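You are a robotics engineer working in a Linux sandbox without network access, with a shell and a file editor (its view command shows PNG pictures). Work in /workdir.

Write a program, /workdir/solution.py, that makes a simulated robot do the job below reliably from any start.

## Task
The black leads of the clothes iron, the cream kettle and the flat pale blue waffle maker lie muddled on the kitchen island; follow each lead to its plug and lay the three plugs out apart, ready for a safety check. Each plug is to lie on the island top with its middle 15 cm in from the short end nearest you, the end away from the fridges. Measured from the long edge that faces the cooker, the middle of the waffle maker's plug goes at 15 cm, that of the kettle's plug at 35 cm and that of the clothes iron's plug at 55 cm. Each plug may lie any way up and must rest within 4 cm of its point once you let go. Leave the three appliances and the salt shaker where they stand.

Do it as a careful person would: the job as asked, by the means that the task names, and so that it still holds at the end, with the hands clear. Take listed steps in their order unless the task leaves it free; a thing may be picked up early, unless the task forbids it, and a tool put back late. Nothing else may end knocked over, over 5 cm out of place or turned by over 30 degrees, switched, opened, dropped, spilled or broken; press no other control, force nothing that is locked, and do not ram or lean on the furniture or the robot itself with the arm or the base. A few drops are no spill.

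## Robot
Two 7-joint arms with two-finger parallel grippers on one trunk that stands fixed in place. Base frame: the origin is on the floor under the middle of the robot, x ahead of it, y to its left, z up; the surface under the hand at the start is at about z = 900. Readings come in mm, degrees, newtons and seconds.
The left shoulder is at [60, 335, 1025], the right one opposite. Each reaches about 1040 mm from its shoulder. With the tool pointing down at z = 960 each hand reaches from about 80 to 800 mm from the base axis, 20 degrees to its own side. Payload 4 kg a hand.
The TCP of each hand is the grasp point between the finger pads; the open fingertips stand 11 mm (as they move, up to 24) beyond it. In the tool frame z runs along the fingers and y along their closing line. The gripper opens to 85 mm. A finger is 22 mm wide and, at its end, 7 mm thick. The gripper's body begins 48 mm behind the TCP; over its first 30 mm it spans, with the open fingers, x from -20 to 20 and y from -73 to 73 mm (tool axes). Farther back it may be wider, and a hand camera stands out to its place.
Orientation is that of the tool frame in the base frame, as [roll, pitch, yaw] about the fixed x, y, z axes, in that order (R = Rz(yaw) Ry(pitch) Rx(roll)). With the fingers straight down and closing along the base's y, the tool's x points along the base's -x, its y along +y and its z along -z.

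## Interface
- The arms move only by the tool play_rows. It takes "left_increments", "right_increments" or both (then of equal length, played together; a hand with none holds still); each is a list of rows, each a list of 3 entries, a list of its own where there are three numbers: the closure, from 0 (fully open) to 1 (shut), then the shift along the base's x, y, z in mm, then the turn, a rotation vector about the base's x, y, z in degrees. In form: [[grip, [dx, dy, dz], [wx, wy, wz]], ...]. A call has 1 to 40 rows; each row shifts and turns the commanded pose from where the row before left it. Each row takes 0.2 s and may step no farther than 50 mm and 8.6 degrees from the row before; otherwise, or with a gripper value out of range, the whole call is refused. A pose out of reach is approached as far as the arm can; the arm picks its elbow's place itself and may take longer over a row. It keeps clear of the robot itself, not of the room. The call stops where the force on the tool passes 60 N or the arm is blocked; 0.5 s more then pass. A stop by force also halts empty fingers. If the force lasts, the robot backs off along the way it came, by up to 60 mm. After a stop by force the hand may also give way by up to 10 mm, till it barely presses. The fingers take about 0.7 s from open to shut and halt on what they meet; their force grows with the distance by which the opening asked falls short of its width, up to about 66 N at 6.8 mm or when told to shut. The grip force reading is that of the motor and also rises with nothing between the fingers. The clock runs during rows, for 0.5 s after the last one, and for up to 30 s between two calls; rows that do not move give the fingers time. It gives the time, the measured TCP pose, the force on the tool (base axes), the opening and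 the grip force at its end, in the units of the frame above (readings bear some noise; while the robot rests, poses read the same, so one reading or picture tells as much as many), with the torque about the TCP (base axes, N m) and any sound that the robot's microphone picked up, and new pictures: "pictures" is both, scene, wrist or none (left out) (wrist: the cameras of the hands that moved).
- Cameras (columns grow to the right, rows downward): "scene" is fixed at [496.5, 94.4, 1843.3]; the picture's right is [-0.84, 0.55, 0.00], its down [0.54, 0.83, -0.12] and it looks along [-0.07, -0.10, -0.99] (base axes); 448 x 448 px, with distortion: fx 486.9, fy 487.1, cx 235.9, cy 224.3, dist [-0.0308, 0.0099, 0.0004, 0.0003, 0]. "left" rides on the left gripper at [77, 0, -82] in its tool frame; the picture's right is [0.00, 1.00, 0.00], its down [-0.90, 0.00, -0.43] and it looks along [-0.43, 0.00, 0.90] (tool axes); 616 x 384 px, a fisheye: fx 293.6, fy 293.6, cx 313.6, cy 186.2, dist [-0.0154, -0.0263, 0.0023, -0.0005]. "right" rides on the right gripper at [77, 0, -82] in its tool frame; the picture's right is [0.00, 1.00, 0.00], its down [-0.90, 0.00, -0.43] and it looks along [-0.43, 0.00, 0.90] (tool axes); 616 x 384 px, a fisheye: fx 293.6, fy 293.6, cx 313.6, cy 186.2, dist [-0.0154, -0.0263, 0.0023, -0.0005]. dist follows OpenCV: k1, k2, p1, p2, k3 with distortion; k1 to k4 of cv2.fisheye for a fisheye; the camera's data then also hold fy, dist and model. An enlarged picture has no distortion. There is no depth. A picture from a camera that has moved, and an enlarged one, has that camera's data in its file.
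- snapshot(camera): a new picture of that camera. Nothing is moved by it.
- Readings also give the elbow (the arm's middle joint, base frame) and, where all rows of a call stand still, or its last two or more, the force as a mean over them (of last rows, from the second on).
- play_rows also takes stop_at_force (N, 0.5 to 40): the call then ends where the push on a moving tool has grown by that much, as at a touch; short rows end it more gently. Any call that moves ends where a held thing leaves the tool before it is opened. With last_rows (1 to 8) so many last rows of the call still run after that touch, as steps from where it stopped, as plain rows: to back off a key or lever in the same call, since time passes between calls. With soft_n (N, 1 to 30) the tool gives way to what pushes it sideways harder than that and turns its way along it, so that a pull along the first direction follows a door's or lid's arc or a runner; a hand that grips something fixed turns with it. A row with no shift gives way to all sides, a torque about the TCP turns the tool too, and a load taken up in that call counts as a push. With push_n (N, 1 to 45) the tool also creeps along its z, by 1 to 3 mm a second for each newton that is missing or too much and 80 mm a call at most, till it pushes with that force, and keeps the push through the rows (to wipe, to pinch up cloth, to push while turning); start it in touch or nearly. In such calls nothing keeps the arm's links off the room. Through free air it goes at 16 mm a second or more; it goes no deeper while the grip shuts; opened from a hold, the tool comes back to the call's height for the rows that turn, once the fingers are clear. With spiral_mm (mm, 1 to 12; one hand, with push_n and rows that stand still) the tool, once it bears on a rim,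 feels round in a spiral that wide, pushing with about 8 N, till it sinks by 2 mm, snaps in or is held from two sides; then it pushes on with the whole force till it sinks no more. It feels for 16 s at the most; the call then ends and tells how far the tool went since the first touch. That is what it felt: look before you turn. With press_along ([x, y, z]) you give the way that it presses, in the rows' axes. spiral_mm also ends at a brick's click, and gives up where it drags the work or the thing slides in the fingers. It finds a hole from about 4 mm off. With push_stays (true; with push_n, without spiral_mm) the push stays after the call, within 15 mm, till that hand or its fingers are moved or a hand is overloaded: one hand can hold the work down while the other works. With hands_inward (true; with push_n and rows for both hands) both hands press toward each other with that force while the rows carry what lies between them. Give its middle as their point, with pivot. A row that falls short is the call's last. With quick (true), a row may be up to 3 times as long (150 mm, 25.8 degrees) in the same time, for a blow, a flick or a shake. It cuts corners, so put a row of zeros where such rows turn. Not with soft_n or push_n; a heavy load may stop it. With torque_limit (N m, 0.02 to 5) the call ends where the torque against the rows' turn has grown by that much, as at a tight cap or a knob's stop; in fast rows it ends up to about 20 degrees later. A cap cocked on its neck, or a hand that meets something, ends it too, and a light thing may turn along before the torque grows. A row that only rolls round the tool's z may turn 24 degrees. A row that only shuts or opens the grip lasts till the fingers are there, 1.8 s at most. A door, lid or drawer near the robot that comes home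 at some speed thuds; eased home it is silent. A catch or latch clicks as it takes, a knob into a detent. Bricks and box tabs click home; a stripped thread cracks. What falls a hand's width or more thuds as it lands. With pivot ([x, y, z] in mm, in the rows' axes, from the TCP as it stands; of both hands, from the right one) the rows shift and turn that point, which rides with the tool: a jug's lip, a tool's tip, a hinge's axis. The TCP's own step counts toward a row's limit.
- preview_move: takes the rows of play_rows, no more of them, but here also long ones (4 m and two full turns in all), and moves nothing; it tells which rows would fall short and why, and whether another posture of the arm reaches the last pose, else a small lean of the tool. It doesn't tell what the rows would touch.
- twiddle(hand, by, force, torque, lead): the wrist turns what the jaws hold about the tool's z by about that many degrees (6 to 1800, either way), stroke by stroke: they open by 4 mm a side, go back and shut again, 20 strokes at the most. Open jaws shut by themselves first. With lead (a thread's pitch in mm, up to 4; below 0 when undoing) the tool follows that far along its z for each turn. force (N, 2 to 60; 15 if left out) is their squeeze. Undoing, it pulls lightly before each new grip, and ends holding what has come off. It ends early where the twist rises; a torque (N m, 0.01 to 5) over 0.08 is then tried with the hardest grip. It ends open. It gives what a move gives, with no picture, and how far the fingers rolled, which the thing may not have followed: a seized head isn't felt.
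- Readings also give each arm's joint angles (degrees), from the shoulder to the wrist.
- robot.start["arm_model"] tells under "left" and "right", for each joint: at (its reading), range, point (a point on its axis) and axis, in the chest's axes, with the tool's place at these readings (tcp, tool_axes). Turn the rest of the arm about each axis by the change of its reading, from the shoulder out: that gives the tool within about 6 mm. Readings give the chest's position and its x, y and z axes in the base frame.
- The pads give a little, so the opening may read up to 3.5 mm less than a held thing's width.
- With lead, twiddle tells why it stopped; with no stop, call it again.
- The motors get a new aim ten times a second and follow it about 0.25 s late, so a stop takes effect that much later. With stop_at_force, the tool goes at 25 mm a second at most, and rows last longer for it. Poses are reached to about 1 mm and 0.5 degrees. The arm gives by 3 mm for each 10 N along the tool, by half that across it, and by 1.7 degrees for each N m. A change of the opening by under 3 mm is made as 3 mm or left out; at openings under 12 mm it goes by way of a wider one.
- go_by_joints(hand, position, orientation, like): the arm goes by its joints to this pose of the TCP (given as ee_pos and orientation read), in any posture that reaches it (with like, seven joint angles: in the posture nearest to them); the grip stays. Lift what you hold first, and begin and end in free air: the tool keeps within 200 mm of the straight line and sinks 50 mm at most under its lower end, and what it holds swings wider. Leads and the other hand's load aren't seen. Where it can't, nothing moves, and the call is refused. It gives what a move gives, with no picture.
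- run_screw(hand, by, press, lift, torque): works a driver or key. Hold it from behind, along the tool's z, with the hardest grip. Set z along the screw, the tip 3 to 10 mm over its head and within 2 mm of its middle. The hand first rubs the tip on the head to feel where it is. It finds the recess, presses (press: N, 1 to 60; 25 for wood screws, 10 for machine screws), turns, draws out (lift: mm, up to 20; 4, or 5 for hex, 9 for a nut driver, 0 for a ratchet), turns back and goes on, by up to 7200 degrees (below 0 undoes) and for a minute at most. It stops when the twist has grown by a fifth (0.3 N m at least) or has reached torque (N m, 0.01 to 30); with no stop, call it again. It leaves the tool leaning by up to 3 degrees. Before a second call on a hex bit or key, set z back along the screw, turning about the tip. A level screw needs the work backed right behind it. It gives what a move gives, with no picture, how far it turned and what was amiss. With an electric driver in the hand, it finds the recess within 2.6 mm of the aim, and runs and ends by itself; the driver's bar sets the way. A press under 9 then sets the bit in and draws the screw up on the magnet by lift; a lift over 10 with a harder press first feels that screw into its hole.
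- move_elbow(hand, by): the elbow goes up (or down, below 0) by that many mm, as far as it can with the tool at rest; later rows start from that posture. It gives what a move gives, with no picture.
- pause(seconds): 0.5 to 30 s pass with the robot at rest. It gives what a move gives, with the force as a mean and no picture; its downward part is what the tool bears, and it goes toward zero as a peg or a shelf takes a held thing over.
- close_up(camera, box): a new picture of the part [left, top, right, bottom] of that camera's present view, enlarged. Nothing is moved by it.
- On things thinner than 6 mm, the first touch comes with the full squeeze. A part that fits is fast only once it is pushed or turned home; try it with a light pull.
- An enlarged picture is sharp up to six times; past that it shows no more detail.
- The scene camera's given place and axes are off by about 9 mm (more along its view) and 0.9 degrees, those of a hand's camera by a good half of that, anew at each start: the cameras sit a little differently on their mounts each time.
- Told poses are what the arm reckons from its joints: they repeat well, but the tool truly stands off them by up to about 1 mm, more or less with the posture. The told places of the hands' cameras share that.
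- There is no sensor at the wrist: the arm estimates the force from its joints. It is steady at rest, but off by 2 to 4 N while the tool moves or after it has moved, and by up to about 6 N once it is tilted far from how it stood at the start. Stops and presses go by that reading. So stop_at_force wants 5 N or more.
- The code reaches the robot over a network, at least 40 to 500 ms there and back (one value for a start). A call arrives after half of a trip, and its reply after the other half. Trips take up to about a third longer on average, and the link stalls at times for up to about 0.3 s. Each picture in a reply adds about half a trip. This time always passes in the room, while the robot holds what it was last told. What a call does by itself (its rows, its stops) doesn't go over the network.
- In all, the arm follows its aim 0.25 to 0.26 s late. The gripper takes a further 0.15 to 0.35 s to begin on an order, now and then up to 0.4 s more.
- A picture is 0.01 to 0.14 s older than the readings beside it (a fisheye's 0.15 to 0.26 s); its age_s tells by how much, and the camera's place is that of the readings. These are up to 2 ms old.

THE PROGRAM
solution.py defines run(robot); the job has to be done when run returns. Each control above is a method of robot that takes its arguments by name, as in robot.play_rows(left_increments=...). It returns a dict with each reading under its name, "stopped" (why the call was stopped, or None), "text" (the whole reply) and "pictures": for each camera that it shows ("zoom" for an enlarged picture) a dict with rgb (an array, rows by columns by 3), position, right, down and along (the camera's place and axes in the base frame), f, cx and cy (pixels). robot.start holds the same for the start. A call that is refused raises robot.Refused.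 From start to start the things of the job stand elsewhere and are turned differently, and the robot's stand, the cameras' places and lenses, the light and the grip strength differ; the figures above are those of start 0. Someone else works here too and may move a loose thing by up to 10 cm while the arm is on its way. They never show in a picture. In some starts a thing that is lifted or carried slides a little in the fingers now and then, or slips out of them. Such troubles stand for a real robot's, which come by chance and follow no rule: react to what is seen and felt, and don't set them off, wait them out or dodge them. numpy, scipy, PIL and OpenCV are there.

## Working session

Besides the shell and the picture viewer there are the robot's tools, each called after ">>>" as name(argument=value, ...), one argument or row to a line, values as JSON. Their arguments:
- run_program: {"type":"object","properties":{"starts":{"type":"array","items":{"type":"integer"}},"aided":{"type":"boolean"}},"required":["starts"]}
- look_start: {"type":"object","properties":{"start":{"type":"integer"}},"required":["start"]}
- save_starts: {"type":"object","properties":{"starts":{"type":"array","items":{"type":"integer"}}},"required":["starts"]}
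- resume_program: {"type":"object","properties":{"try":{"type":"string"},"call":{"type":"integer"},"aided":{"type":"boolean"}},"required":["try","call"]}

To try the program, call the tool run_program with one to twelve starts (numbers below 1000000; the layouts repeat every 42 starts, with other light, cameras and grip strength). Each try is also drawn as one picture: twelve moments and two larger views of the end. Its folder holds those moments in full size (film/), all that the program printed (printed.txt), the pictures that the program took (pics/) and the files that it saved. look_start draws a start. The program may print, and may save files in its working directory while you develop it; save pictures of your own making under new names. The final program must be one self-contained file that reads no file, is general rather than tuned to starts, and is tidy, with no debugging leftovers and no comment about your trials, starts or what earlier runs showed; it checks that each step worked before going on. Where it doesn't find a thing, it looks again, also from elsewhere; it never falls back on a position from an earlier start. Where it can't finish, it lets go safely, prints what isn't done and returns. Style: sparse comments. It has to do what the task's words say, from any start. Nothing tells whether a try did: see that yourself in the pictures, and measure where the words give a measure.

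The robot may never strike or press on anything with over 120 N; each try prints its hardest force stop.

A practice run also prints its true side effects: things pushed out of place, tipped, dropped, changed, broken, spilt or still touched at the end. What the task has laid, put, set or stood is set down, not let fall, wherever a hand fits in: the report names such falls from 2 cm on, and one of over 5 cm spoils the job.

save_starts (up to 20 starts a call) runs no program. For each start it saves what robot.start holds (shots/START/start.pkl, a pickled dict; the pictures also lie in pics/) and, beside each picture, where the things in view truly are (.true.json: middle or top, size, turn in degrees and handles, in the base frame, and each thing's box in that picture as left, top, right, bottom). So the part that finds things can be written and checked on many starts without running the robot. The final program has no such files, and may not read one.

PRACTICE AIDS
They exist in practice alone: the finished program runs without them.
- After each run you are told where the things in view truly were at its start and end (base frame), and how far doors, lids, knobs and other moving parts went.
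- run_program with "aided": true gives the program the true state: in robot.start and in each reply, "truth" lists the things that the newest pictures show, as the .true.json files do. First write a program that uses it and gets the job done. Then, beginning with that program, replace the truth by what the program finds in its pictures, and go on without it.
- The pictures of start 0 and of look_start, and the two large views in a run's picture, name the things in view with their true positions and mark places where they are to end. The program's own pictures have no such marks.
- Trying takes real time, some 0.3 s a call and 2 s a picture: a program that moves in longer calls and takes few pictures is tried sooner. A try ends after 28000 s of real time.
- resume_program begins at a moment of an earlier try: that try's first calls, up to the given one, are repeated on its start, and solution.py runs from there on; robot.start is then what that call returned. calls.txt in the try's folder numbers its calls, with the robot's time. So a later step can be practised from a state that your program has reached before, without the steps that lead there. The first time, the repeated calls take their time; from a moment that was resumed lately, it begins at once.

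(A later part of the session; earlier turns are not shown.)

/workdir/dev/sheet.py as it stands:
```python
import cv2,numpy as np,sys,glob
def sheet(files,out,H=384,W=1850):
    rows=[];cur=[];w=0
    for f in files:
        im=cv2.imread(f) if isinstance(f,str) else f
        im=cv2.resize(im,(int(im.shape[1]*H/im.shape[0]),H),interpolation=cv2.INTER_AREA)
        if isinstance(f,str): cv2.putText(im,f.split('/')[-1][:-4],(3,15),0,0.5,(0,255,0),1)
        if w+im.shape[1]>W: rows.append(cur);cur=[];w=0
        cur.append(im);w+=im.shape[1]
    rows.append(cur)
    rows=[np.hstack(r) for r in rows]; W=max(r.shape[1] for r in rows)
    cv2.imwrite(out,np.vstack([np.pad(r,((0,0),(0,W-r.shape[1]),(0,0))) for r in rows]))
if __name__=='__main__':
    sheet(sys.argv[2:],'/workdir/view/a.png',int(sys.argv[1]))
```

```bash
cd /workdir/dev; export OMP_NUM_THREADS=1 OPENBLAS_NUM_THREADS=1; cat arms.py; cat build.py; FIRST=1 python re1.py 027_start95:0 027_start63:0 027_start63:3; python build.py
```

```text
from leads import *

SIDE = {"left": 1, "right": -1}
DOWN = np.diag([-1.0, 1.0, -1.0])
PARK = {"left": np.array([420.0, 540, 1120, 250, 0, 0]), "right": np.array([420.0, -540, 1120, -75, 0, 0])}
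# Balls (x, y, z, radius in tool axes) that cover the fingers, the wrist and the camera.
HAND = np.array([(0, side * y, z, r) for side in (-1, 1) for y, z, r in ((36, 0, 13), (40, -25, 16), (50, -55, 23))]
                + [(0, 0, -75, 32), (0, 0, -115, 45), (0, 0, -160, 48), (0, 0, -220, 48), (0, 0, -300, 55),
                   (77, 0, -82, 27), (50, 0, -110, 25), (58, -28, -165, 28), (58, 28, -165, 28)], float)


def wrap(degrees):
    return (degrees + 180) % 360 - 180


def bearing(v):
    return np.degrees(np.arctan2(v[..., 1], v[..., 0]))


def tool_axes(pose):
    """A pose is x, y, z, the unwrapped yaw, and the lean as a turn about the base's x and y."""
    flat = np.reshape(pose, (-1, 6))
    return (turn(flat[:, [4, 5, 3]] * (1, 1, 0)) @ turn(flat[:, 3:4] * (0, 0, 1)) @ DOWN).reshape(*pose.shape[:-1], 3, 3)


def shoulder(hand):
    return np.array([60.0, 335 * SIDE[hand], 1025])


def middle_yaw(hand, position):
    return bearing(position - shoulder(hand)) + 180 * SIDE[hand]


def pose_of(hand, position, axes, roll=0.0):
    """The pose with these axes for which the last joint stands nearest to `roll`."""
    pivot = np.cross((0, 0, -1.0), axes[..., 2])
    lean = unit(pivot) * np.degrees(np.arctan2(norm(pivot), -axes[..., 2, 2]))[..., None]
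    near = middle_yaw(hand, position) - SIDE[hand] * roll
    yaw = near + wrap(bearing((turn(-lean) @ axes @ DOWN)[..., 0]) - near)
    return np.concatenate([position, yaw[..., None], lean[..., :2]], -1)


def drawn_back(pose, distance):
    return pose - distance * np.concatenate([tool_axes(pose)[..., 2], 0 * pose[..., 3:]], -1)


def strain(hand, pose):
    """0 for poses that the arm takes easily, about 1 at its limits."""
    axes = tool_axes(pose)
    reach = pose[..., :3] - 309.5 * axes[..., 2] - shoulder(hand)
    span, out = norm(reach), unit(reach)
    along = (421 ** 2 - 314 ** 2 + span ** 2) / (2 * span)
    elbow = along[..., None] * out + np.sqrt((421 ** 2 - along ** 2).clip(min=0))[..., None] * unit((0, 0, 1) - out * out[..., 2:])
    forearm = unit(reach - elbow)
    bend, hinge = np.degrees(np.arccos((forearm * axes[..., 2]).sum(-1))), np.cross(forearm, axes[..., 2])
    near = SIDE[hand] * (middle_yaw(hand, pose[..., :3]) - pose[..., 3])
    roll = np.degrees(np.arctan2((np.cross(hinge, axes[..., 1]) * axes[..., 2]).sum(-1), (hinge * axes[..., 1]).sum(-1)))
    roll = near + wrap(180 + SIDE[hand] * roll - near)
    return np.maximum.reduce([(span - 715) / 15, (bend - 105) / 10, (25 - bend) / 10, (abs(roll) - 155) / 15, 0 * span])


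def hand_balls(pose):
    return pose[..., None, :3] + HAND[:, :3] @ np.swapaxes(tool_axes(pose), -1, -2)


def between(poses, count):
    return np.vstack([np.linspace(a, b, count) for a, b in zip(poses, poses[1:])])


def finger_tip(opening):
    """How far the fingertips stand beyond the TCP."""
    return 24 - 13 * (opening / 85) ** 2.2


class Arms:
    def __init__(self, robot):
        self.robot, self.reading = robot, robot.start
        self.closure = {hand: 0.0 for hand in SIDE}

    def pose(self, hand):
        axes = Rotation.from_euler("xyz", self.reading[hand + "_orientation"], degrees=True).as_matrix()
        return pose_of(hand, np.array(self.reading[hand + "_ee_pos"]), axes, self.reading[hand + "_joint angles"][6])

    def still(self, hand, count):
        return [[self.closure[hand], [0, 0, 0], [0, 0, 0]]] * count

    def rows(self, hand, way, step=45.0, swing=8.0):
        poses = [self.pose(hand)]
        for target in way:
            change = target - poses[-1]
            count = int(np.ceil(max(norm(change[:3]) / step, (abs(change[3]) + norm(change[4:])) / swing, 1e-3 * (len(poses) == 1))))
            poses.extend(np.linspace(poses[-1], target, count + 1)[1:])
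        poses = np.array(poses)
        axes = tool_axes(poses)
        turns = Rotation.from_matrix(axes[1:] @ axes[:-1].transpose(0, 2, 1)).as_rotvec(degrees=True)
        return [[self.closure[hand], shift.tolist(), w.tolist()] for shift, w in zip(np.diff(poses[:, :3], axis=0), turns)]

    def play(self, rows, pictures=None, **options):
        """Returns why the rows were stopped, or None."""
        count = max(map(len, rows.values()))
        rows = {hand + "_increments": own + self.still(hand, count - len(own)) for hand, own in rows.items()}
        for i in range(0, count, 40):
            if pictures and i + 40 >= count:
                options["pictures"] = pictures
            self.reading = self.robot.play_rows(**{name: own[i:i + 40] for name, own in rows.items()}, **options)
            if self.reading["stopped"]:
                log('   stopped', self.reading["stopped"].split(';')[0].replace('the force on the tool changed by as much as was asked', 'F'), [self.reading[h[:-11] + '_force'] for h in rows])  #dbg
                break
        return self.reading["stopped"]

    def move(self, hand, way, step=45.0, swing=8.0, **options):
        return self.play({hand: self.rows(hand, way, step, swing)}, **options)

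    def jaws(self, hand, opening):
        self.closure[hand] = float(np.clip(1 - opening / 85, 0, 1))
        self.play({hand: self.still(hand, 2)})
        return self.reading[hand + "_opening"]

    def arrived(self, hand, pose):
        return np.abs(self.pose(hand) - pose).max() < 5

    def unwind(self, hand):
        """The upper arm drifts round its own axis over many moves; this sets it back."""
        joints = self.reading[hand + "_joint angles"]
        if abs(joints[2]) > 65:
            try:
                self.reading = self.robot.go_by_joints(
                    hand=hand, position=self.reading[hand + "_ee_pos"], orientation=self.reading[hand + "_orientation"],
                    like=[float(bearing(self.pose(hand)[:3] - shoulder(hand))), 14, 0, 80, 0, 86, joints[6]])
            except self.robot.Refused:
                pass
            log('   unwind', hand, np.round(joints), np.round(self.reading[hand + "_joint angles"]))  #dbg
import sys,re
final=len(sys.argv)>1 and sys.argv[1]=='final'
parts=[]
for n in ('vision','room','leads','arms','rods','plan','job'):
    s=open(f'/workdir/dev/{n}.py').read()
    s=re.sub(r'^from (vision|room|leads|arms|rods|plan) import \*\n+','',s)
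    if final: s=''.join(l for l in s.splitlines(True) if not l.rstrip().endswith('#dbg'))
    parts.append(s.strip('\n'))
if not final: parts.append(open('/workdir/dev/dbg.py').read().strip('\n'))
head='"""Follow three muddled leads to their plugs and lay the plugs out on the kitchen island."""\n'
src=head+'\n\n\n'.join(parts)+'\n'
compile(src,'solution.py','exec')
open(sys.argv[2] if len(sys.argv)>2 else '/workdir/solution.py','w').write(src); print(len(src.splitlines()),'lines')
95/0 19s 329MB  margin 53 | m1 L450 e0 y0 t1/0 | m2 L325 e0 y0 t1/1 | m2 L625 e0 y-1 t4/6 
63/0 16s 442MB  margin 53 | m3 L455 e0 y0 t1/1 | m8 L310 e0 y0 t9/6 | m15 L240 e0 y0 t10/8 
63/3 22s 442MB [] margin 81 | m9 L450 e0 y0 t33/32 | m3 L315 e0 y1 t9/6 | m7 L240 e1 y0 t9/8 
1708 lines
```

>>> run_program(
  starts=[79,70,84,85,86,87,88,89],
  aided=true,
)

```text
start 79: the program ran to its end; ended at 860 s after 302 calls; force stops 0; side effects: none; picture: runs/028_start79/film.png
truly, at the start (base frame, mm): waffle iron plug middle [571.0, -165.0, 921.0], turned 13.0 degrees; island top top [887.0, -329.0, 900.0], turned -45.0 degrees; kettle base plug middle [652.0, -54.0, 921.0], turned 171.0 degrees; iron plug middle [723.0, 16.0, 921.0], turned 177.0 degrees; waffle iron cord middle [562.0, -253.0, 947.0]; kettle base cord middle [639.0, -53.0, 954.0]; kettle lid middle [730.0, -188.0, 1115.0], turned to -0.0 degrees (shut 0.0, open 82.0)
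truly, at the end (base frame, mm): waffle iron plug middle [402.0, -127.0, 921.0], turned 32.0 degrees; island top top [887.0, -329.0, 900.0], turned -45.0 degrees; kettle base plug middle [544.0, 32.0, 923.0], turned -95.0 degrees; iron plug middle [690.0, 152.0, 921.0], turned -174.0 degrees; waffle iron lid middle [628.0, -402.0, 955.0], turned to -0.0 degrees (shut 0.0, open 100.0); waffle iron middle [635.0, -408.0, 931.0], turned 45.0 degrees; waffle iron cord middle [502.0, -223.0, 937.0]; waffle iron dial middle [758.0, -461.0, 931.0], turned to 0.0 degrees (shut 0.0, open 200.0)
truly, parts that move: kettle lid turns from 0 (shut) to 82 (open) degrees: -0 at the start, -0 to -0 on the way, -0 at the end; waffle iron lid turns from 0 (shut) to 100 (open) degrees: -0 at the start, -0 to -0 on the way, -0 at the end; waffle iron dial turns from 0 (shut) to 200 (open) degrees: 0 at the start, 0 to 0 on the way, 0 at the end; kettle switch turns from 0 (shut) to 14 (open) degrees: 0 at the start, 0 to 0 on the way, 0 at the end; right stool seat slides from 0 (shut) to 140 (open) mm: 135 at the start, 135 to 135 on the way, 135 at the end; iron heat dial turns from 0 (shut) to 270 (open) degrees: 0 at the start, 0 to 0 on the way, 0 at the end
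The three plugs lie at their points.
[ 6. 22.  2.] surveys 8 {'FAILED': 1, 'MOVE': 7, 'LEAD': 1, 'left the tool': 1} {} t859 real 2548

start 70: the program ran to its end; ended at 674 s after 312 calls; force stops 0; side effects: none; picture: runs/028_start70/film.png
truly, at the start (base frame, mm): waffle iron plug middle [596.0, -153.0, 921.0], turned 131.0 degrees; island top top [958.0, -329.0, 900.0], turned -45.0 degrees; kettle base plug middle [714.0, -58.0, 921.0], turned -52.0 degrees; iron plug middle [735.0, 61.0, 921.0], turned 21.0 degrees; waffle iron cord middle [682.0, -143.0, 956.0]; kettle base cord middle [657.0, -123.0, 921.0]; kettle lid middle [801.0, -188.0, 1115.0], turned to -0.0 degrees (shut 0.0, open 82.0); waffle iron lid middle [699.0, -402.0, 955.0], turned to -0.0 degrees (shut 0.0, open 100.0); kettle middle [821.0, -169.0, 1014.0], turned 45.0 degrees; iron cord middle [790.0, -135.0, 916.0]; waffle iron middle [705.0, -408.0, 931.0], turned 45.0 degrees; kettle base middle [799.0, -191.0, 911.0], turned 45.0 degrees
truly, at the end (base frame, mm): waffle iron plug middle [457.0, -130.0, 920.0], turned -7.0 degrees; island top top [958.0, -329.0, 900.0], turned -45.0 degrees; kettle base plug middle [610.0, 13.0, 921.0], turned -6.0 degrees; iron plug middle [763.0, 148.0, 921.0], turned 18.0 degrees; waffle iron lid middle [699.0, -402.0, 955.0], turned to -0.0 degrees (shut 0.0, open 100.0); waffle iron middle [705.0, -408.0, 931.0], turned 45.0 degrees; waffle iron cord middle [583.0, -173.0, 933.0]
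truly, parts that move: kettle lid turns from 0 (shut) to 82 (open) degrees: -0 at the start, -0 to -0 on the way, -0 at the end; waffle iron lid turns from 0 (shut) to 100 (open) degrees: -0 at the start, -0 to -0 on the way, -0 at the end; kettle switch turns from 0 (shut) to 14 (open) degrees: 0 at the start, 0 to 0 on the way, 0 at the end; right stool seat slides from 0 (shut) to 140 (open) mm: 135 at the start, 135 to 135 on the way, 135 at the end; iron heat dial turns from 0 (shut) to 270 (open) degrees: 0 at the start, 0 to 0 on the way, 0 at the end
The three plugs lie at their points.
[20.  9.  5.] surveys 6 {'SLIDE': 1, 'FAILED': 1, 'MOVE': 5} {'kettle lid': 14, 'kettle': 17, 'kettle base': 17, 'kettle switch': 19} t674 real 2484

start 84: the program ran to its end; ended at 1640 s after 626 calls; force stops 0; side effects: none; picture: runs/028_start84/film.png
truly, at the start (base frame, mm): waffle iron plug middle [486.0, -146.0, 922.0], turned 128.0 degrees; island top top [887.0, -329.0, 900.0], turned -45.0 degrees; kettle base plug middle [548.0, -110.0, 921.0], turned -122.0 degrees; iron plug middle [723.0, -23.0, 921.0], turned -48.0 degrees; kettle base cord middle [561.0, -56.0, 916.0]; waffle iron cord middle [599.0, -116.0, 928.0]; iron cord middle [695.0, -82.0, 917.0]; kettle lid middle [730.0, -188.0, 1115.0], turned to -0.0 degrees (shut 0.0, open 82.0); waffle iron lid middle [628.0, -402.0, 955.0], turned to -0.0 degrees (shut 0.0, open 100.0)
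truly, at the end (base frame, mm): waffle iron plug middle [417.0, -132.0, 918.0], turned 89.0 degrees; island top top [887.0, -329.0, 900.0], turned -45.0 degrees; kettle base plug middle [549.0, 20.0, 921.0], turned -1.0 degrees; iron plug middle [689.0, 148.0, 921.0], turned -52.0 degrees; waffle iron lid middle [628.0, -402.0, 955.0], turned to -0.0 degrees (shut 0.0, open 100.0); waffle iron middle [635.0, -408.0, 931.0], turned 45.0 degrees; waffle iron dial middle [758.0, -461.0, 931.0], turned to 0.0 degrees (shut 0.0, open 200.0)
truly, parts that move: kettle lid turns from 0 (shut) to 82 (open) degrees: -0 at the start, -0 to -0 on the way, -0 at the end; waffle iron lid turns from 0 (shut) to 100 (open) degrees: -0 at the start, -0 to -0 on the way, -0 at the end; waffle iron dial turns from 0 (shut) to 200 (open) degrees: 0 at the start, 0 to 0 on the way, 0 at the end; kettle switch turns from 0 (shut) to 14 (open) degrees: 0 at the start, 0 to 0 on the way, 0 at the end; iron heat dial turns from 0 (shut) to 270 (open) degrees: 0 at the start, 0 to 0 on the way, 0 at the end; right stool seat slides from 0 (shut) to 140 (open) mm: 135 at the start, 135 to 135 on the way, 135 at the end
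The three plugs lie at their points.
[12. 11.  3.] surveys 15 {'PARK': 7, 'MOVE': 14} {} t1640 real 5884

start 85: the program ran to its end; ended at 385 s after 138 calls; force stops 0; side effects: none; picture: runs/028_start85/film.png
truly, at the start (base frame, mm): waffle iron plug middle [523.0, -121.0, 920.0], turned -15.0 degrees; island top top [923.0, -293.0, 900.0], turned -45.0 degrees; kettle base plug middle [595.0, -37.0, 921.0], turned -40.0 degrees; iron plug middle [673.0, 75.0, 921.0], turned 10.0 degrees; waffle iron cord middle [528.0, -165.0, 922.0]; kettle base cord middle [609.0, -123.0, 912.0]; kettle lid middle [766.0, -153.0, 1115.0], turned to -0.0 degrees (shut 0.0, open 82.0); waffle iron lid middle [664.0, -367.0, 955.0], turned to -0.0 degrees (shut 0.0, open 100.0); waffle iron middle [670.0, -373.0, 931.0], turned 45.0 degrees; iron cord middle [722.0, -78.0, 918.0]; kettle middle [786.0, -133.0, 1014.0], turned 45.0 degrees; kettle base middle [764.0, -156.0, 911.0], turned 45.0 degrees
truly, at the end (base frame, mm): waffle iron plug middle [439.0, -99.0, 920.0], turned 41.0 degrees; island top top [923.0, -293.0, 900.0], turned -45.0 degrees; kettle base plug middle [587.0, 46.0, 921.0], turned -5.0 degrees; iron plug middle [724.0, 186.0, 920.0], turned 9.0 degrees; waffle iron lid middle [664.0, -367.0, 955.0], turned to -0.0 degrees (shut 0.0, open 100.0); waffle iron middle [670.0, -373.0, 931.0], turned 45.0 degrees; waffle iron dial middle [793.0, -425.0, 931.0], turned to 0.0 degrees (shut 0.0, open 200.0); waffle iron cord middle [522.0, -167.0, 917.0]
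truly, parts that move: kettle lid turns from 0 (shut) to 82 (open) degrees: -0 at the start, -0 to -0 on the way, -0 at the end; waffle iron lid turns from 0 (shut) to 100 (open) degrees: -0 at the start, -0 to -0 on the way, -0 at the end; waffle iron dial turns from 0 (shut) to 200 (open) degrees: 0 at the start, 0 to 0 on the way, 0 at the end; kettle switch turns from 0 (shut) to 14 (open) degrees: 0 at the start, 0 to 0 on the way, 0 at the end; right stool seat slides from 0 (shut) to 140 (open) mm: 135 at the start, 135 to 135 on the way, 135 at the end; iron heat dial turns from 0 (shut) to 270 (open) degrees: 0 at the start, 0 to 0 on the way, 0 at the end
The three plugs lie at their points.
[4. 4. 1.] surveys 4 {'MOVE': 3} {} t385 real 1118

start 86: the program ran to its end; ended at 415 s after 158 calls; force stops 0; side effects: none; picture: runs/028_start86/film.png
truly, at the start (base frame, mm): waffle iron plug middle [570.0, -161.0, 921.0], turned -124.0 degrees; island top top [887.0, -329.0, 900.0], turned -45.0 degrees; kettle base plug middle [663.0, -1.0, 921.0], turned -89.0 degrees; iron plug middle [718.0, 72.0, 921.0], turned 127.0 degrees; waffle iron cord middle [506.0, -165.0, 919.0]; kettle base cord middle [581.0, -67.0, 911.0]; kettle lid middle [730.0, -188.0, 1115.0], turned to -0.0 degrees (shut 0.0, open 82.0); waffle iron lid middle [628.0, -402.0, 955.0], turned to -0.0 degrees (shut 0.0, open 100.0); kettle middle [751.0, -169.0, 1014.0], turned 45.0 degrees; waffle iron middle [635.0, -408.0, 931.0], turned 45.0 degrees; kettle base middle [728.0, -191.0, 911.0], turned 45.0 degrees
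truly, at the end (base frame, mm): waffle iron plug middle [389.0, -122.0, 920.0], turned 74.0 degrees; island top top [887.0, -329.0, 900.0], turned -45.0 degrees; kettle base plug middle [563.0, 10.0, 916.0], turned -95.0 degrees; iron plug middle [690.0, 151.0, 921.0], turned 127.0 degrees; waffle iron lid middle [628.0, -402.0, 955.0], turned to -0.0 degrees (shut 0.0, open 100.0); waffle iron middle [635.0, -408.0, 931.0], turned 45.0 degrees; waffle iron dial middle [758.0, -461.0, 931.0], turned to 0.0 degrees (shut 0.0, open 200.0)
truly, parts that move: kettle lid turns from 0 (shut) to 82 (open) degrees: -0 at the start, -0 to -0 on the way, -0 at the end; waffle iron lid turns from 0 (shut) to 100 (open) degrees: -0 at the start, -0 to -0 on the way, -0 at the end; waffle iron dial turns from 0 (shut) to 200 (open) degrees: 0 at the start, 0 to 0 on the way, 0 at the end; kettle switch turns from 0 (shut) to 14 (open) degrees: 0 at the start, 0 to 0 on the way, 0 at the end; right stool seat slides from 0 (shut) to 140 (open) mm: 135 at the start, 135 to 135 on the way, 135 at the end; iron heat dial turns from 0 (shut) to 270 (open) degrees: 0 at the start, 0 to 0 on the way, 0 at the end
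The three plugs lie at their points.
[19. 16.  2.] surveys 4 {'MOVE': 3} {} t415 real 1361

start 87: the program ran to its end; ended at 499 s after 172 calls; force stops 0; side effects: none; picture: runs/028_start87/film.png
truly, at the start (base frame, mm): waffle iron plug middle [560.0, -20.0, 921.0], turned -114.0 degrees; kettle base plug middle [640.0, 13.0, 921.0], turned -51.0 degrees; iron plug middle [763.0, 125.0, 921.0], turned -58.0 degrees; waffle iron cord middle [541.0, -108.0, 910.0]; kettle base cord middle [634.0, -71.0, 912.0]; waffle iron lid middle [699.0, -331.0, 955.0], turned to -0.0 degrees (shut 0.0, open 100.0); kettle lid middle [801.0, -117.0, 1115.0], turned to -0.0 degrees (shut 0.0, open 82.0); waffle iron middle [705.0, -338.0, 931.0], turned 45.0 degrees; kettle middle [821.0, -98.0, 1014.0], turned 45.0 degrees; kettle base middle [799.0, -120.0, 911.0], turned 45.0 degrees; iron cord middle [775.0, 6.0, 900.0]
truly, at the end (base frame, mm): waffle iron plug middle [476.0, -63.0, 921.0], turned -74.0 degrees; kettle base plug middle [628.0, 77.0, 916.0], turned -42.0 degrees; iron plug middle [755.0, 221.0, 921.0], turned -49.0 degrees; waffle iron lid middle [699.0, -331.0, 955.0], turned to -0.0 degrees (shut 0.0, open 100.0); waffle iron middle [705.0, -338.0, 931.0], turned 45.0 degrees; waffle iron cord middle [517.0, -164.0, 910.0]
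truly, parts that move: waffle iron lid turns from 0 (shut) to 100 (open) degrees: -0 at the start, -0 to -0 on the way, -0 at the end; kettle lid turns from 0 (shut) to 82 (open) degrees: -0 at the start, -0 to -0 on the way, -0 at the end; kettle switch turns from 0 (shut) to 14 (open) degrees: 0 at the start, 0 to 0 on the way, 0 at the end; right stool seat slides from 0 (shut) to 140 (open) mm: 135 at the start, 135 to 135 on the way, 135 at the end; iron heat dial turns from 0 (shut) to 270 (open) degrees: 0 at the start, 0 to 0 on the way, 0 at the end; waffle iron dial turns from 0 (shut) to 200 (open) degrees: 0 at the start, 0 to 0 on the way, 0 at the end
The three plugs lie at their points.
[ 2. 10.  5.] surveys 5 {'MOVE': 4} {} t499 real 1753

start 88: the program ran to its end; ended at 402 s after 145 calls; force stops 0; side effects: none; picture: runs/028_start88/film.png
truly, at the start (base frame, mm): waffle iron plug middle [616.0, -110.0, 921.0], turned -165.0 degrees; island top top [923.0, -293.0, 900.0], turned -45.0 degrees; kettle base plug middle [656.0, 33.0, 921.0], turned 121.0 degrees; iron plug middle [769.0, 59.0, 921.0], turned -19.0 degrees; waffle iron cord middle [669.0, -77.0, 923.0]; kettle lid middle [766.0, -153.0, 1115.0], turned to -0.0 degrees (shut 0.0, open 82.0); waffle iron lid middle [664.0, -367.0, 955.0], turned to -0.0 degrees (shut 0.0, open 100.0)
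truly, at the end (base frame, mm): waffle iron plug middle [437.0, -74.0, 921.0], turned 169.0 degrees; island top top [923.0, -293.0, 900.0], turned -45.0 degrees; kettle base plug middle [590.0, 27.0, 921.0], turned 138.0 degrees; iron plug middle [722.0, 173.0, 921.0], turned -27.0 degrees; waffle iron lid middle [664.0, -367.0, 955.0], turned to -0.0 degrees (shut 0.0, open 100.0); waffle iron middle [670.0, -373.0, 931.0], turned 45.0 degrees; waffle iron dial middle [793.0, -425.0, 931.0], turned to 0.0 degrees (shut 0.0, open 200.0)
truly, parts that move: kettle lid turns from 0 (shut) to 82 (open) degrees: -0 at the start, -0 to -0 on the way, -0 at the end; waffle iron lid turns from 0 (shut) to 100 (open) degrees: -0 at the start, -0 to -0 on the way, -0 at the end; waffle iron dial turns from 0 (shut) to 200 (open) degrees: 0 at the start, 0 to 0 on the way, 0 at the end; kettle switch turns from 0 (shut) to 14 (open) degrees: 0 at the start, 0 to 0 on the way, 0 at the end; iron heat dial turns from 0 (shut) to 270 (open) degrees: 0 at the start, 0 to 0 on the way, 0 at the end; right stool seat slides from 0 (shut) to 140 (open) mm: 135 at the start, 135 to 135 on the way, 135 at the end
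The three plugs lie at their points.
[22. 20. 14.] surveys 4 {'MOVE': 3} {} t402 real 1485

start 89: the program ran to its end; ended at 523 s after 194 calls; force stops 0; side effects: none; picture: runs/028_start89/film.png
truly, at the start (base frame, mm): waffle iron plug middle [642.0, -139.0, 921.0], turned 62.0 degrees; kettle base plug middle [625.0, -29.0, 921.0], turned -75.0 degrees; iron plug middle [718.0, 58.0, 921.0], turned -105.0 degrees; waffle iron cord middle [664.0, -170.0, 975.0]; kettle base cord middle [627.0, -79.0, 911.0]; waffle iron lid middle [699.0, -331.0, 955.0], turned to -0.0 degrees (shut 0.0, open 100.0); kettle lid middle [801.0, -117.0, 1115.0], turned to -0.0 degrees (shut 0.0, open 82.0); waffle iron middle [705.0, -338.0, 931.0], turned 45.0 degrees; kettle middle [821.0, -98.0, 1014.0], turned 45.0 degrees
truly, at the end (base frame, mm): waffle iron plug middle [462.0, -38.0, 919.0], turned 16.0 degrees; island top top [958.0, -258.0, 900.0], turned -45.0 degrees; kettle base plug middle [634.0, 60.0, 921.0], turned -45.0 degrees; iron plug middle [760.0, 223.0, 921.0], turned -101.0 degrees; waffle iron lid middle [699.0, -331.0, 955.0], turned to -0.0 degrees (shut 0.0, open 100.0); waffle iron middle [705.0, -338.0, 931.0], turned 45.0 degrees
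truly, parts that move: waffle iron lid turns from 0 (shut) to 100 (open) degrees: -0 at the start, -0 to -0 on the way, -0 at the end; kettle lid turns from 0 (shut) to 82 (open) degrees: -0 at the start, -0 to -0 on the way, -0 at the end; kettle switch turns from 0 (shut) to 14 (open) degrees: 0 at the start, 0 to 0 on the way, 0 at the end; right stool seat slides from 0 (shut) to 140 (open) mm: 135 at the start, 135 to 135 on the way, 135 at the end; waffle iron dial turns from 0 (shut) to 200 (open) degrees: 0 at the start, 0 to 0 on the way, 0 at the end; iron heat dial turns from 0 (shut) to 270 (open) degrees: 0 at the start, 0 to 0 on the way, 0 at the end
The three plugs lie at their points.
[28. 25.  1.] surveys 5 {'MOVE': 4} {} t523 real 1864
```

```bash
cd /workdir/dev; export OMP_NUM_THREADS=1 OPENBLAS_NUM_THREADS=1; bash lg2.sh 028_start84 028_start70 028_start79 | cut -c1-200; grep twist ../runs/028_start84/log.txt; python sv.py 028_start84 0 1 2 3 4 5 6 7 8 9 10 11 12 13 14
```

```text
== 028_start84
S0 m47 L450 L320 L435 [82 120 178] | W home [2 20 18] c93 w36 spin0 g36.0 F7 tug 2.0
S1 m80 L450 L325 L435 [7 117 178] | I home [0 17 21] c24 w36 spin0 g36.0 F4 tug 0.0
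S2 m65 L450 L325 L325 [20 117 7] | K home [1 0 7] c85 w36 spin116 g36.0 F3 tug 4.5
S3 m127 L455 L325 L320 [59 2 7] | W home [0 2 7] c57 w36 spin-3 g36.0 F5 tug 2.2
S4 m90 L455 L320 L325 [9 42 7] | K home [1 1 7] c64 w36 spin36 g36.0 F3 tug 4.5
S5 m122 L450 L325 L320 [52 9 7] | W PARK [0 0 7] c79 w36 spin187 g36.0 F6 tug 3.9
S6 m54 L445 L325 L320 [177 19 7] | K PARK [30 5 6] c146 w36 spin60 g36.0 F5 tug 6.5
S7 m76 L450 L325 L320 [176 135 7] | W PARK [23 0 6] c177 w23 spin-166 g24.0 F4 tug 3.3
S8 m61 L450 L320 L310 [9 41 7] | K PARK [26 1 6] c101 w36 spin-5 g36.0 F5 tug 3.7
S9 m127 L445 L325 L310 [54 71 7] | W PARK [29 4 6] c115 w23 spin15 g24.0 F4 tug 3.2
S10 m154 L455 L330 L310 [160 75 3] | W PARK [24 8 6] c127 w23 spin-62 g24.0 F5 tug 5.8
S11 m87 L450 L325 L305 [307 73 3] | W PARK [68 6 7] c157 w11 spin137 g4.8 F3 tug 2.6
S12 m109 L450 L320 L310 [37 59 3] | W home [0 5 6] c84 w36 spin-54 g36.0 F3 tug 2.3
S13 m129 L445 L320 L305 [12 59 3] | K home [0 5 7] c46 w36 spin3 g36.8 F4 tug 6.2
S14 m125 L455 L320 L310 [12 11 3] [12 11 3]
== 028_start70
S0 m21 L450 L325 L700 [121 118 93] | W home [5 24 9] c102 w36 spin-44 g36.0 SLIDE 9.0410 F8 tug 2.2 sliding FAILED carry
S1 m73 L450 L335 L700 [117 113 94] | W home [26 59 3] c188 w36 spin-128 g38.2 F5 tug 5.3
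S2 m121 L455 L330 L700 [8 126 94] | I home [0 21 3] c6 w36 spin0 g36.0 F5 tug 0.0
S3 m160 L450 L335 L1310 [30 122 5] | K home [0 24 5] c168 w36 spin62 g36.0 F4 tug 7.1
S4 m189 L450 L330 L1310 [31 26 5] | W home [0 0 5] c62 w36 spin-96 g36.0 F5 tug 6.1
S5 m154 L445 L330 L1310 [20 9 5] [20 9 5]
== 028_start79
S0 m160 L455 L320 L270 [169 123 140] | I home [7 47 6] c8 w36 spin0 g38.0 SLIP F3 tug 0.0 stopped in ro FAILED carry
S1 m274 L455 L320 L230 [169 123 101] | I home [6 39 5] c6 w36 spin0 g38.0 F3 tug 0.0
S2 m255 L455 L320 L145 [169 123 2] | W home [8 44 3] c147 w36 spin47 g36.0 F4 tug 3.9
S3 m228 L450 L320 L145 [86 123 2] | W home [0 44 2] c149 w36 spin12 g36.0 F4 tug 5.3
S4 m252 L455 L320 L145 [47 123 2] | W home [0 39 2] c148 w36 spin-24 g36.0 F3 tug 7.9
S5 m249 L450 L320 L145 [6 123 2] | K LEAD [0 40 2] c135 w7 spin45 g4.8 F4 tug 8.2
S6 m241 L450 L325 L145 [6 104 2] | K home [0 30 6] c86 w11 spin180 g10.0 F4 tug 1.8
S7 m240 L445 L325 L145 [6 22 2] [6 22 2]
   twist 2.0 [ 47. 203.]
   twist 2.0 [150. 206.]
   twist 1.0 [115.  64.]
   twist 2.0 [ -5. 163.]
   twist 2.0 [ 39. 267.]
   twist -1.0 [ 53. -70.]
   twist 1.0 [312. 268.]
   twist 0.0 [171. -51.]
   twist 0.0 [199. -51.]
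```

View /workdir/view/a.png

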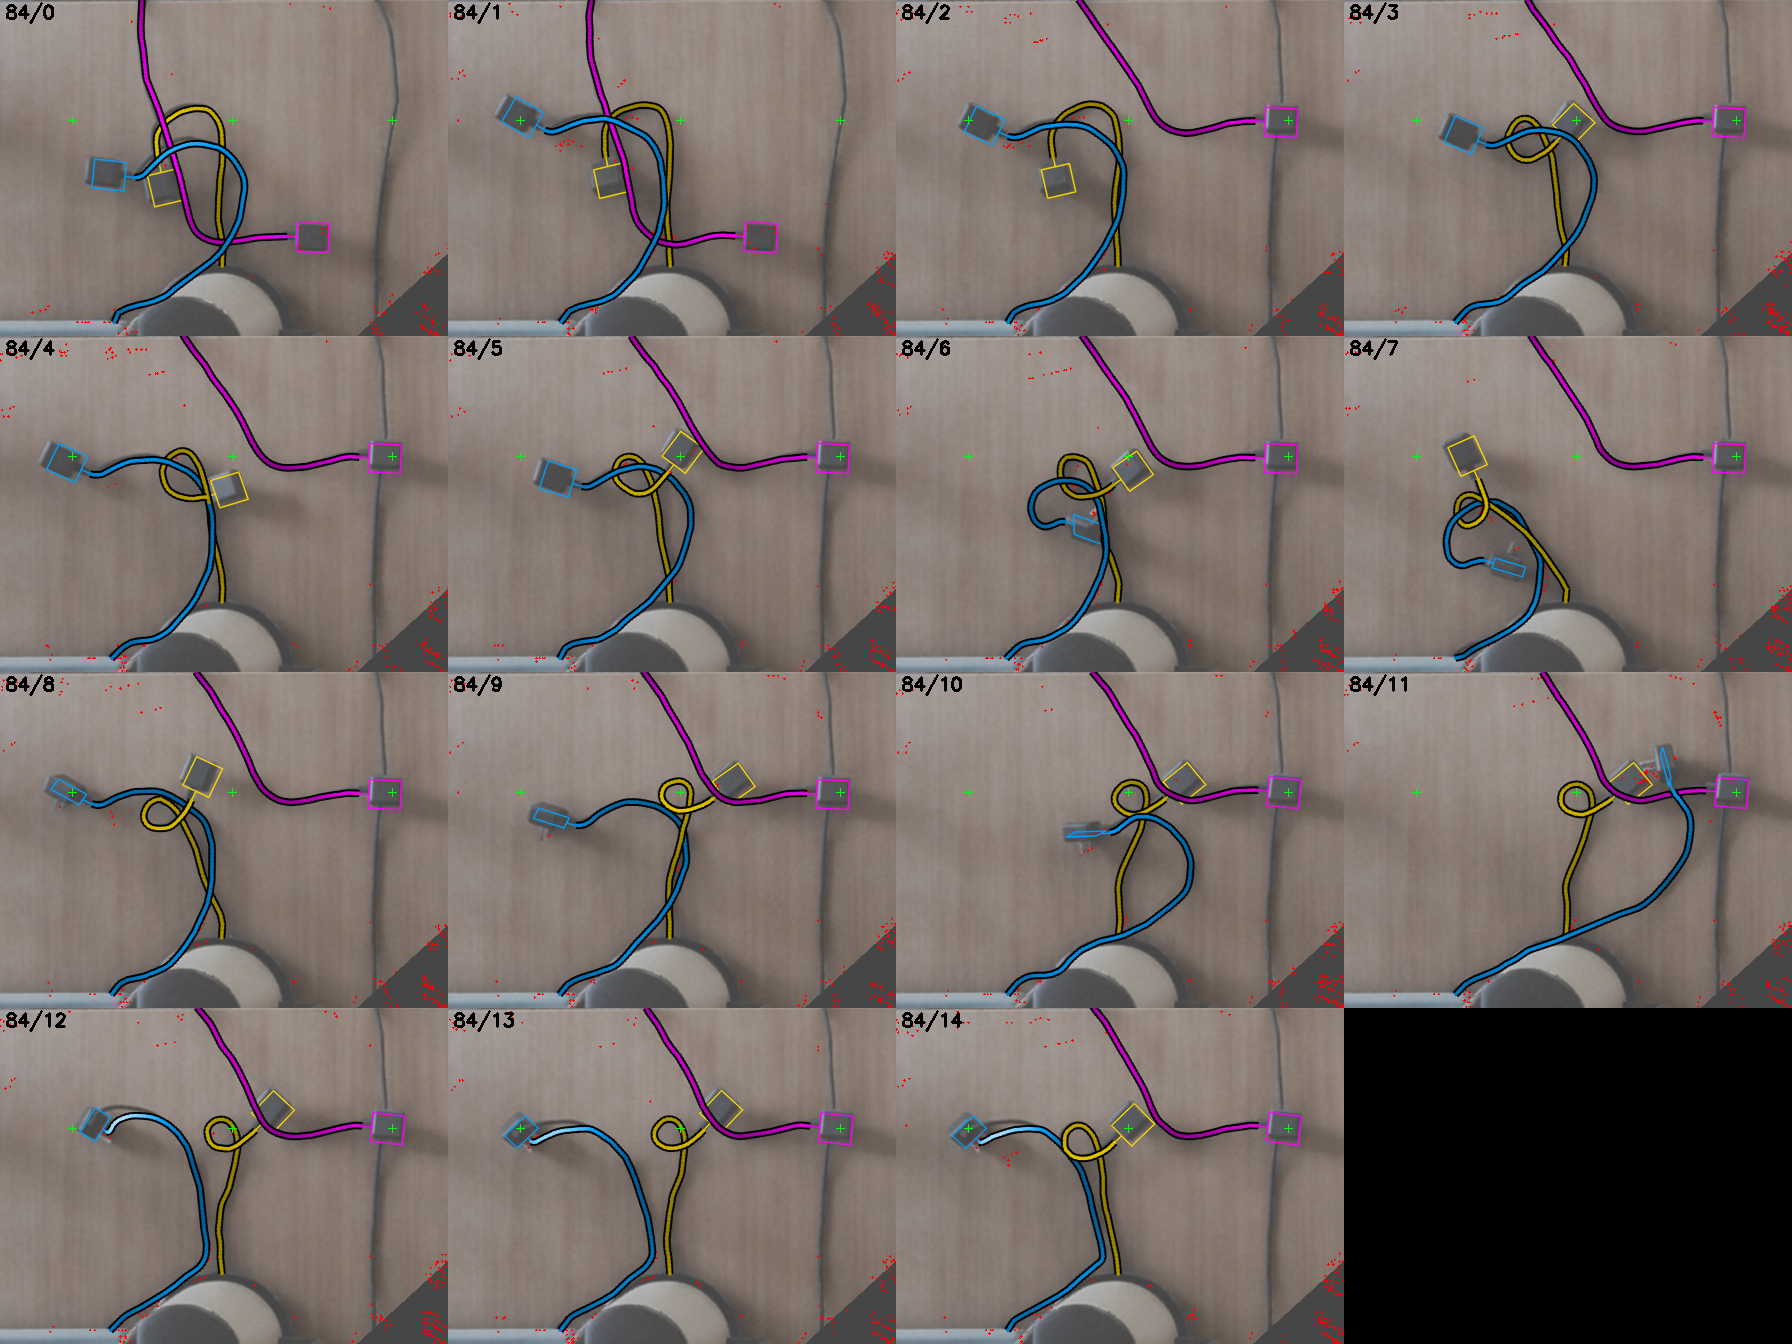

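```bash
cd /workdir/dev; python build.py final; cd ..; grep -nE "DBG|log\(|SHOW|DETAIL|TRIALS|#dbg|truth|open\(" solution.py | grep -v "np.log\|log1p"; awk '{ if (length>140) n++; if (length>120) m++ } END {print n, m, NR}' solution.py; python - <<'E'
import ast,collections,re
src=open('/workdir/solution.py').read(); t=ast.parse(src)
names=collections.Counter(re.findall(r'[A-Za-z_]\w*',src))
for n in ast.walk(t):
    if isinstance(n,(ast.FunctionDef,ast.ClassDef)) and names[n.name]<2: print('unused def',n.name)
    if isinstance(n,ast.Attribute) and isinstance(n.ctx,ast.Store):
        if not any(isinstance(m,ast.Attribute) and m.attr==n.attr and isinstance(m.ctx,ast.Load) for m in ast.walk(t)): print('attr never read',n.attr,n.lineno)
    if isinstance(n,ast.FunctionDef):
        st={m.id for m in ast.walk(n) if isinstance(m,ast.Name) and isinstance(m.ctx,ast.Store)}|{a.arg for a in n.args.args}
        ld={m.id for m in ast.walk(n) if isinstance(m,ast.Name) and isinstance(m.ctx,ast.Load)}
        u=st-ld-{'_','self'}
        if u: print('unused local',n.name,u)
for n in t.body:
    if isinstance(n,ast.Assign):
        for m in ast.walk(n.targets[0]):
            if isinstance(m,ast.Name) and names[m.id]<2: print('unused const',m.id)
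E
awk 'length>140 {print FILENAME":"NR": "length}' solution.py | tr '\n' ' '; grep -n "^$" -A1 solution.py | awk -F- 'prev && $0 ~ /^[0-9]+:$/ {c++} {prev=($0 ~ /^[0-9]+:$/)} END {print c}'
```

```text
1585 lines
8 88 1585
unused def run
unused local travel {'together'}
attr never read blue 102
attr never read wood 103
attr never read cream 104
solution.py:189: 141 solution.py:555: 147 solution.py:578: 156 solution.py:580: 145 solution.py:1226: 147 solution.py:1251: 143 solution.py:1269: 141 solution.py:1349: 141 61
```

```bash
cd /workdir/dev; for n in 189 555 578 580 1226 1251 1269 1349; do sed -n ${n}p ../solution.py; done; awk 'length>132 && length<=140 {print NR": "$0}' ../solution.py
```

```text
        misses = sum(np.log1p(((depth - view.within(points)).clip(0, 25) / tolerance) ** 2) for view in self.views if view.camera != "scene")
            cost = cost[parent] + 9 * bend ** 2 + 20 * bend ** 4 + 0.25 * (2.2 - depth).clip(min=0) ** 2 + 0.1 * (2.5 - tip[:, 2]).clip(min=0) ** 2
                for total, near in ((cost + direct, (ahead > 0) & (gap > 15) & (gap < 22)), (cost + kinked, (gap < rest) & (gap < 75) & (30 < rest < 125))):
                        ends[kind].append((total[i], start[i], np.vstack([paths[i], np.linspace(tip[i], outlet, round(gap[i] / STEP) + 1)[1:]])))
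            hindrance = cover(leads[:, np.tile(rods.clear_of[kind], 2)], centre) + (1 - self.solid.query(centre + 30 * UP[:3])[0] / 80).clip(min=0)
            swings = [carry.swing - np.r_[carry.rebound, [0] * 5] * dice.uniform(0.5, 1.8) + dice.normal(size=8) * SWING_SPREAD * min(child, 1)
                       for target in targets if norm(target - load.anchor[:2]) < 170 and target[0] < centre[0] + 40 for spin in (-45, 0, 45)]
            rows = {hand: arms.rows(hand, self.route(hand, pose)) + arms.still(hand, 3 if pictures else 0) for hand, pose in targets.items()}
111:         features = np.dstack([g, b - r, g - r, green, blue - red, cv2.erode(g, disc(2)), cv2.dilate(g, disc(2)), ground, np.ones_like(g)])
135:         mask = np.pad(cv2.resize(blackness, None, fx=2, fy=2, interpolation=cv2.INTER_CUBIC) > 0, 40, constant_values=1).astype(np.uint8)
182:         return np.array([x, y, self.overview.within(points)])[:, keep[np.unique(points[keep, :2] // 6, axis=0, return_index=True)[1]]]
200:         spread = np.concatenate([freedom * np.array([3.5, 3.5, 6, 0.35, 0.35, 0.35]) * (2 if c == "scene" else 1) for c in self.cameras]
497:         if poses[0].misfit < 190 and clear(poses[0].centre) > 10 and all(norm(poses[0].centre - other[0].centre) > 8 for other in found):
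560:             cost += np.minimum(90 - radius, np.maximum(25 - tip[:, 2], kettle_radius(tip[:, 2]) + 2 - radius)).clip(min=0) ** 2 * 0.1
627:             total = sum((np.array([route[0] for route in routes]) - 1.5 * cover.sum(1))[i] for routes, cover, i in zip(sets, covers, index))
727:             count = int(np.ceil(max(norm(change[:3]) / step, (abs(change[3]) + norm(change[4:])) / swing, 1e-3 * (len(poses) == 1))))
773: SHELL = np.array([(0, -33, 1, 0, -20, 1, 5), (-7, -9, 0, -7, 9, 0, 11.5), (7, -9, 0, 7, 9, 0, 11.5), (-5, 0, -26, 5, 0, -26, 5)], float)
847:         self.pairs = np.nonzero(np.triu((owner[shell_link, None] != owner[shell_link]) | (abs(shell_link - shell_link[:, None]) > 1)))
1044:         return [self.island.to_base(points[part]) for part in (near & (points[:, 2] > 120), ~near & (points[:, 1] < self.kettle[1] - 90))]
1120:             rest, later = [curves[other] for other in curves if other != kind], {other: effort[other] for other in effort if other != kind}
1134:         """Where the short leads are twisted together, their plugs hop over each other in turn: the next plug and its way, or None."""
1175:         others = [plug.centre[:2] for kind, plug in enumerate(self.plugs) if plug and (kind != load.kind or load.by_lead) and not load.hops]
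1221:         cost = 0.2 * norm(after - before).max(1) + 5 * excess + 0.5 * excess ** 2 + 0.3 * (10 - joints[..., :2]).clip(min=0).max((1, 2))
1241:             return min((self.carry(load, way, grips, swing) for swing in swings), key=lambda carry: carry.cost + 0.15 * abs(carry.swing[4]))
1250:             unlike = [carry for i, carry in enumerate(tried) if sum(abs(carry.swing[4] - better.swing[4]) < 45 for better in tried[:i]) < 2]
1273:                 found += [carry._replace(cost=carry.cost + rest + 0.1 * norm(carry.poses[-1] - carry.poses[0])) for carry in carries]
1460:         if scene.plugs[kind].traced and self.uncoverings[kind] < 3 and all(carry.grip.cost > 20 or carry.tug > 10 for carry in options):
1533:         self.watch = Watch(View(self.robot.snapshot(camera="scene")["pictures"]["scene"], "scene", self.mounts), self.scene.appliances())
1535:         if not self.travel({hand: drawn_back(grip.pose, HOVER)}, "wrist") or not self.in_place(self.view(hand), self.scene.plugs[kind]):
```

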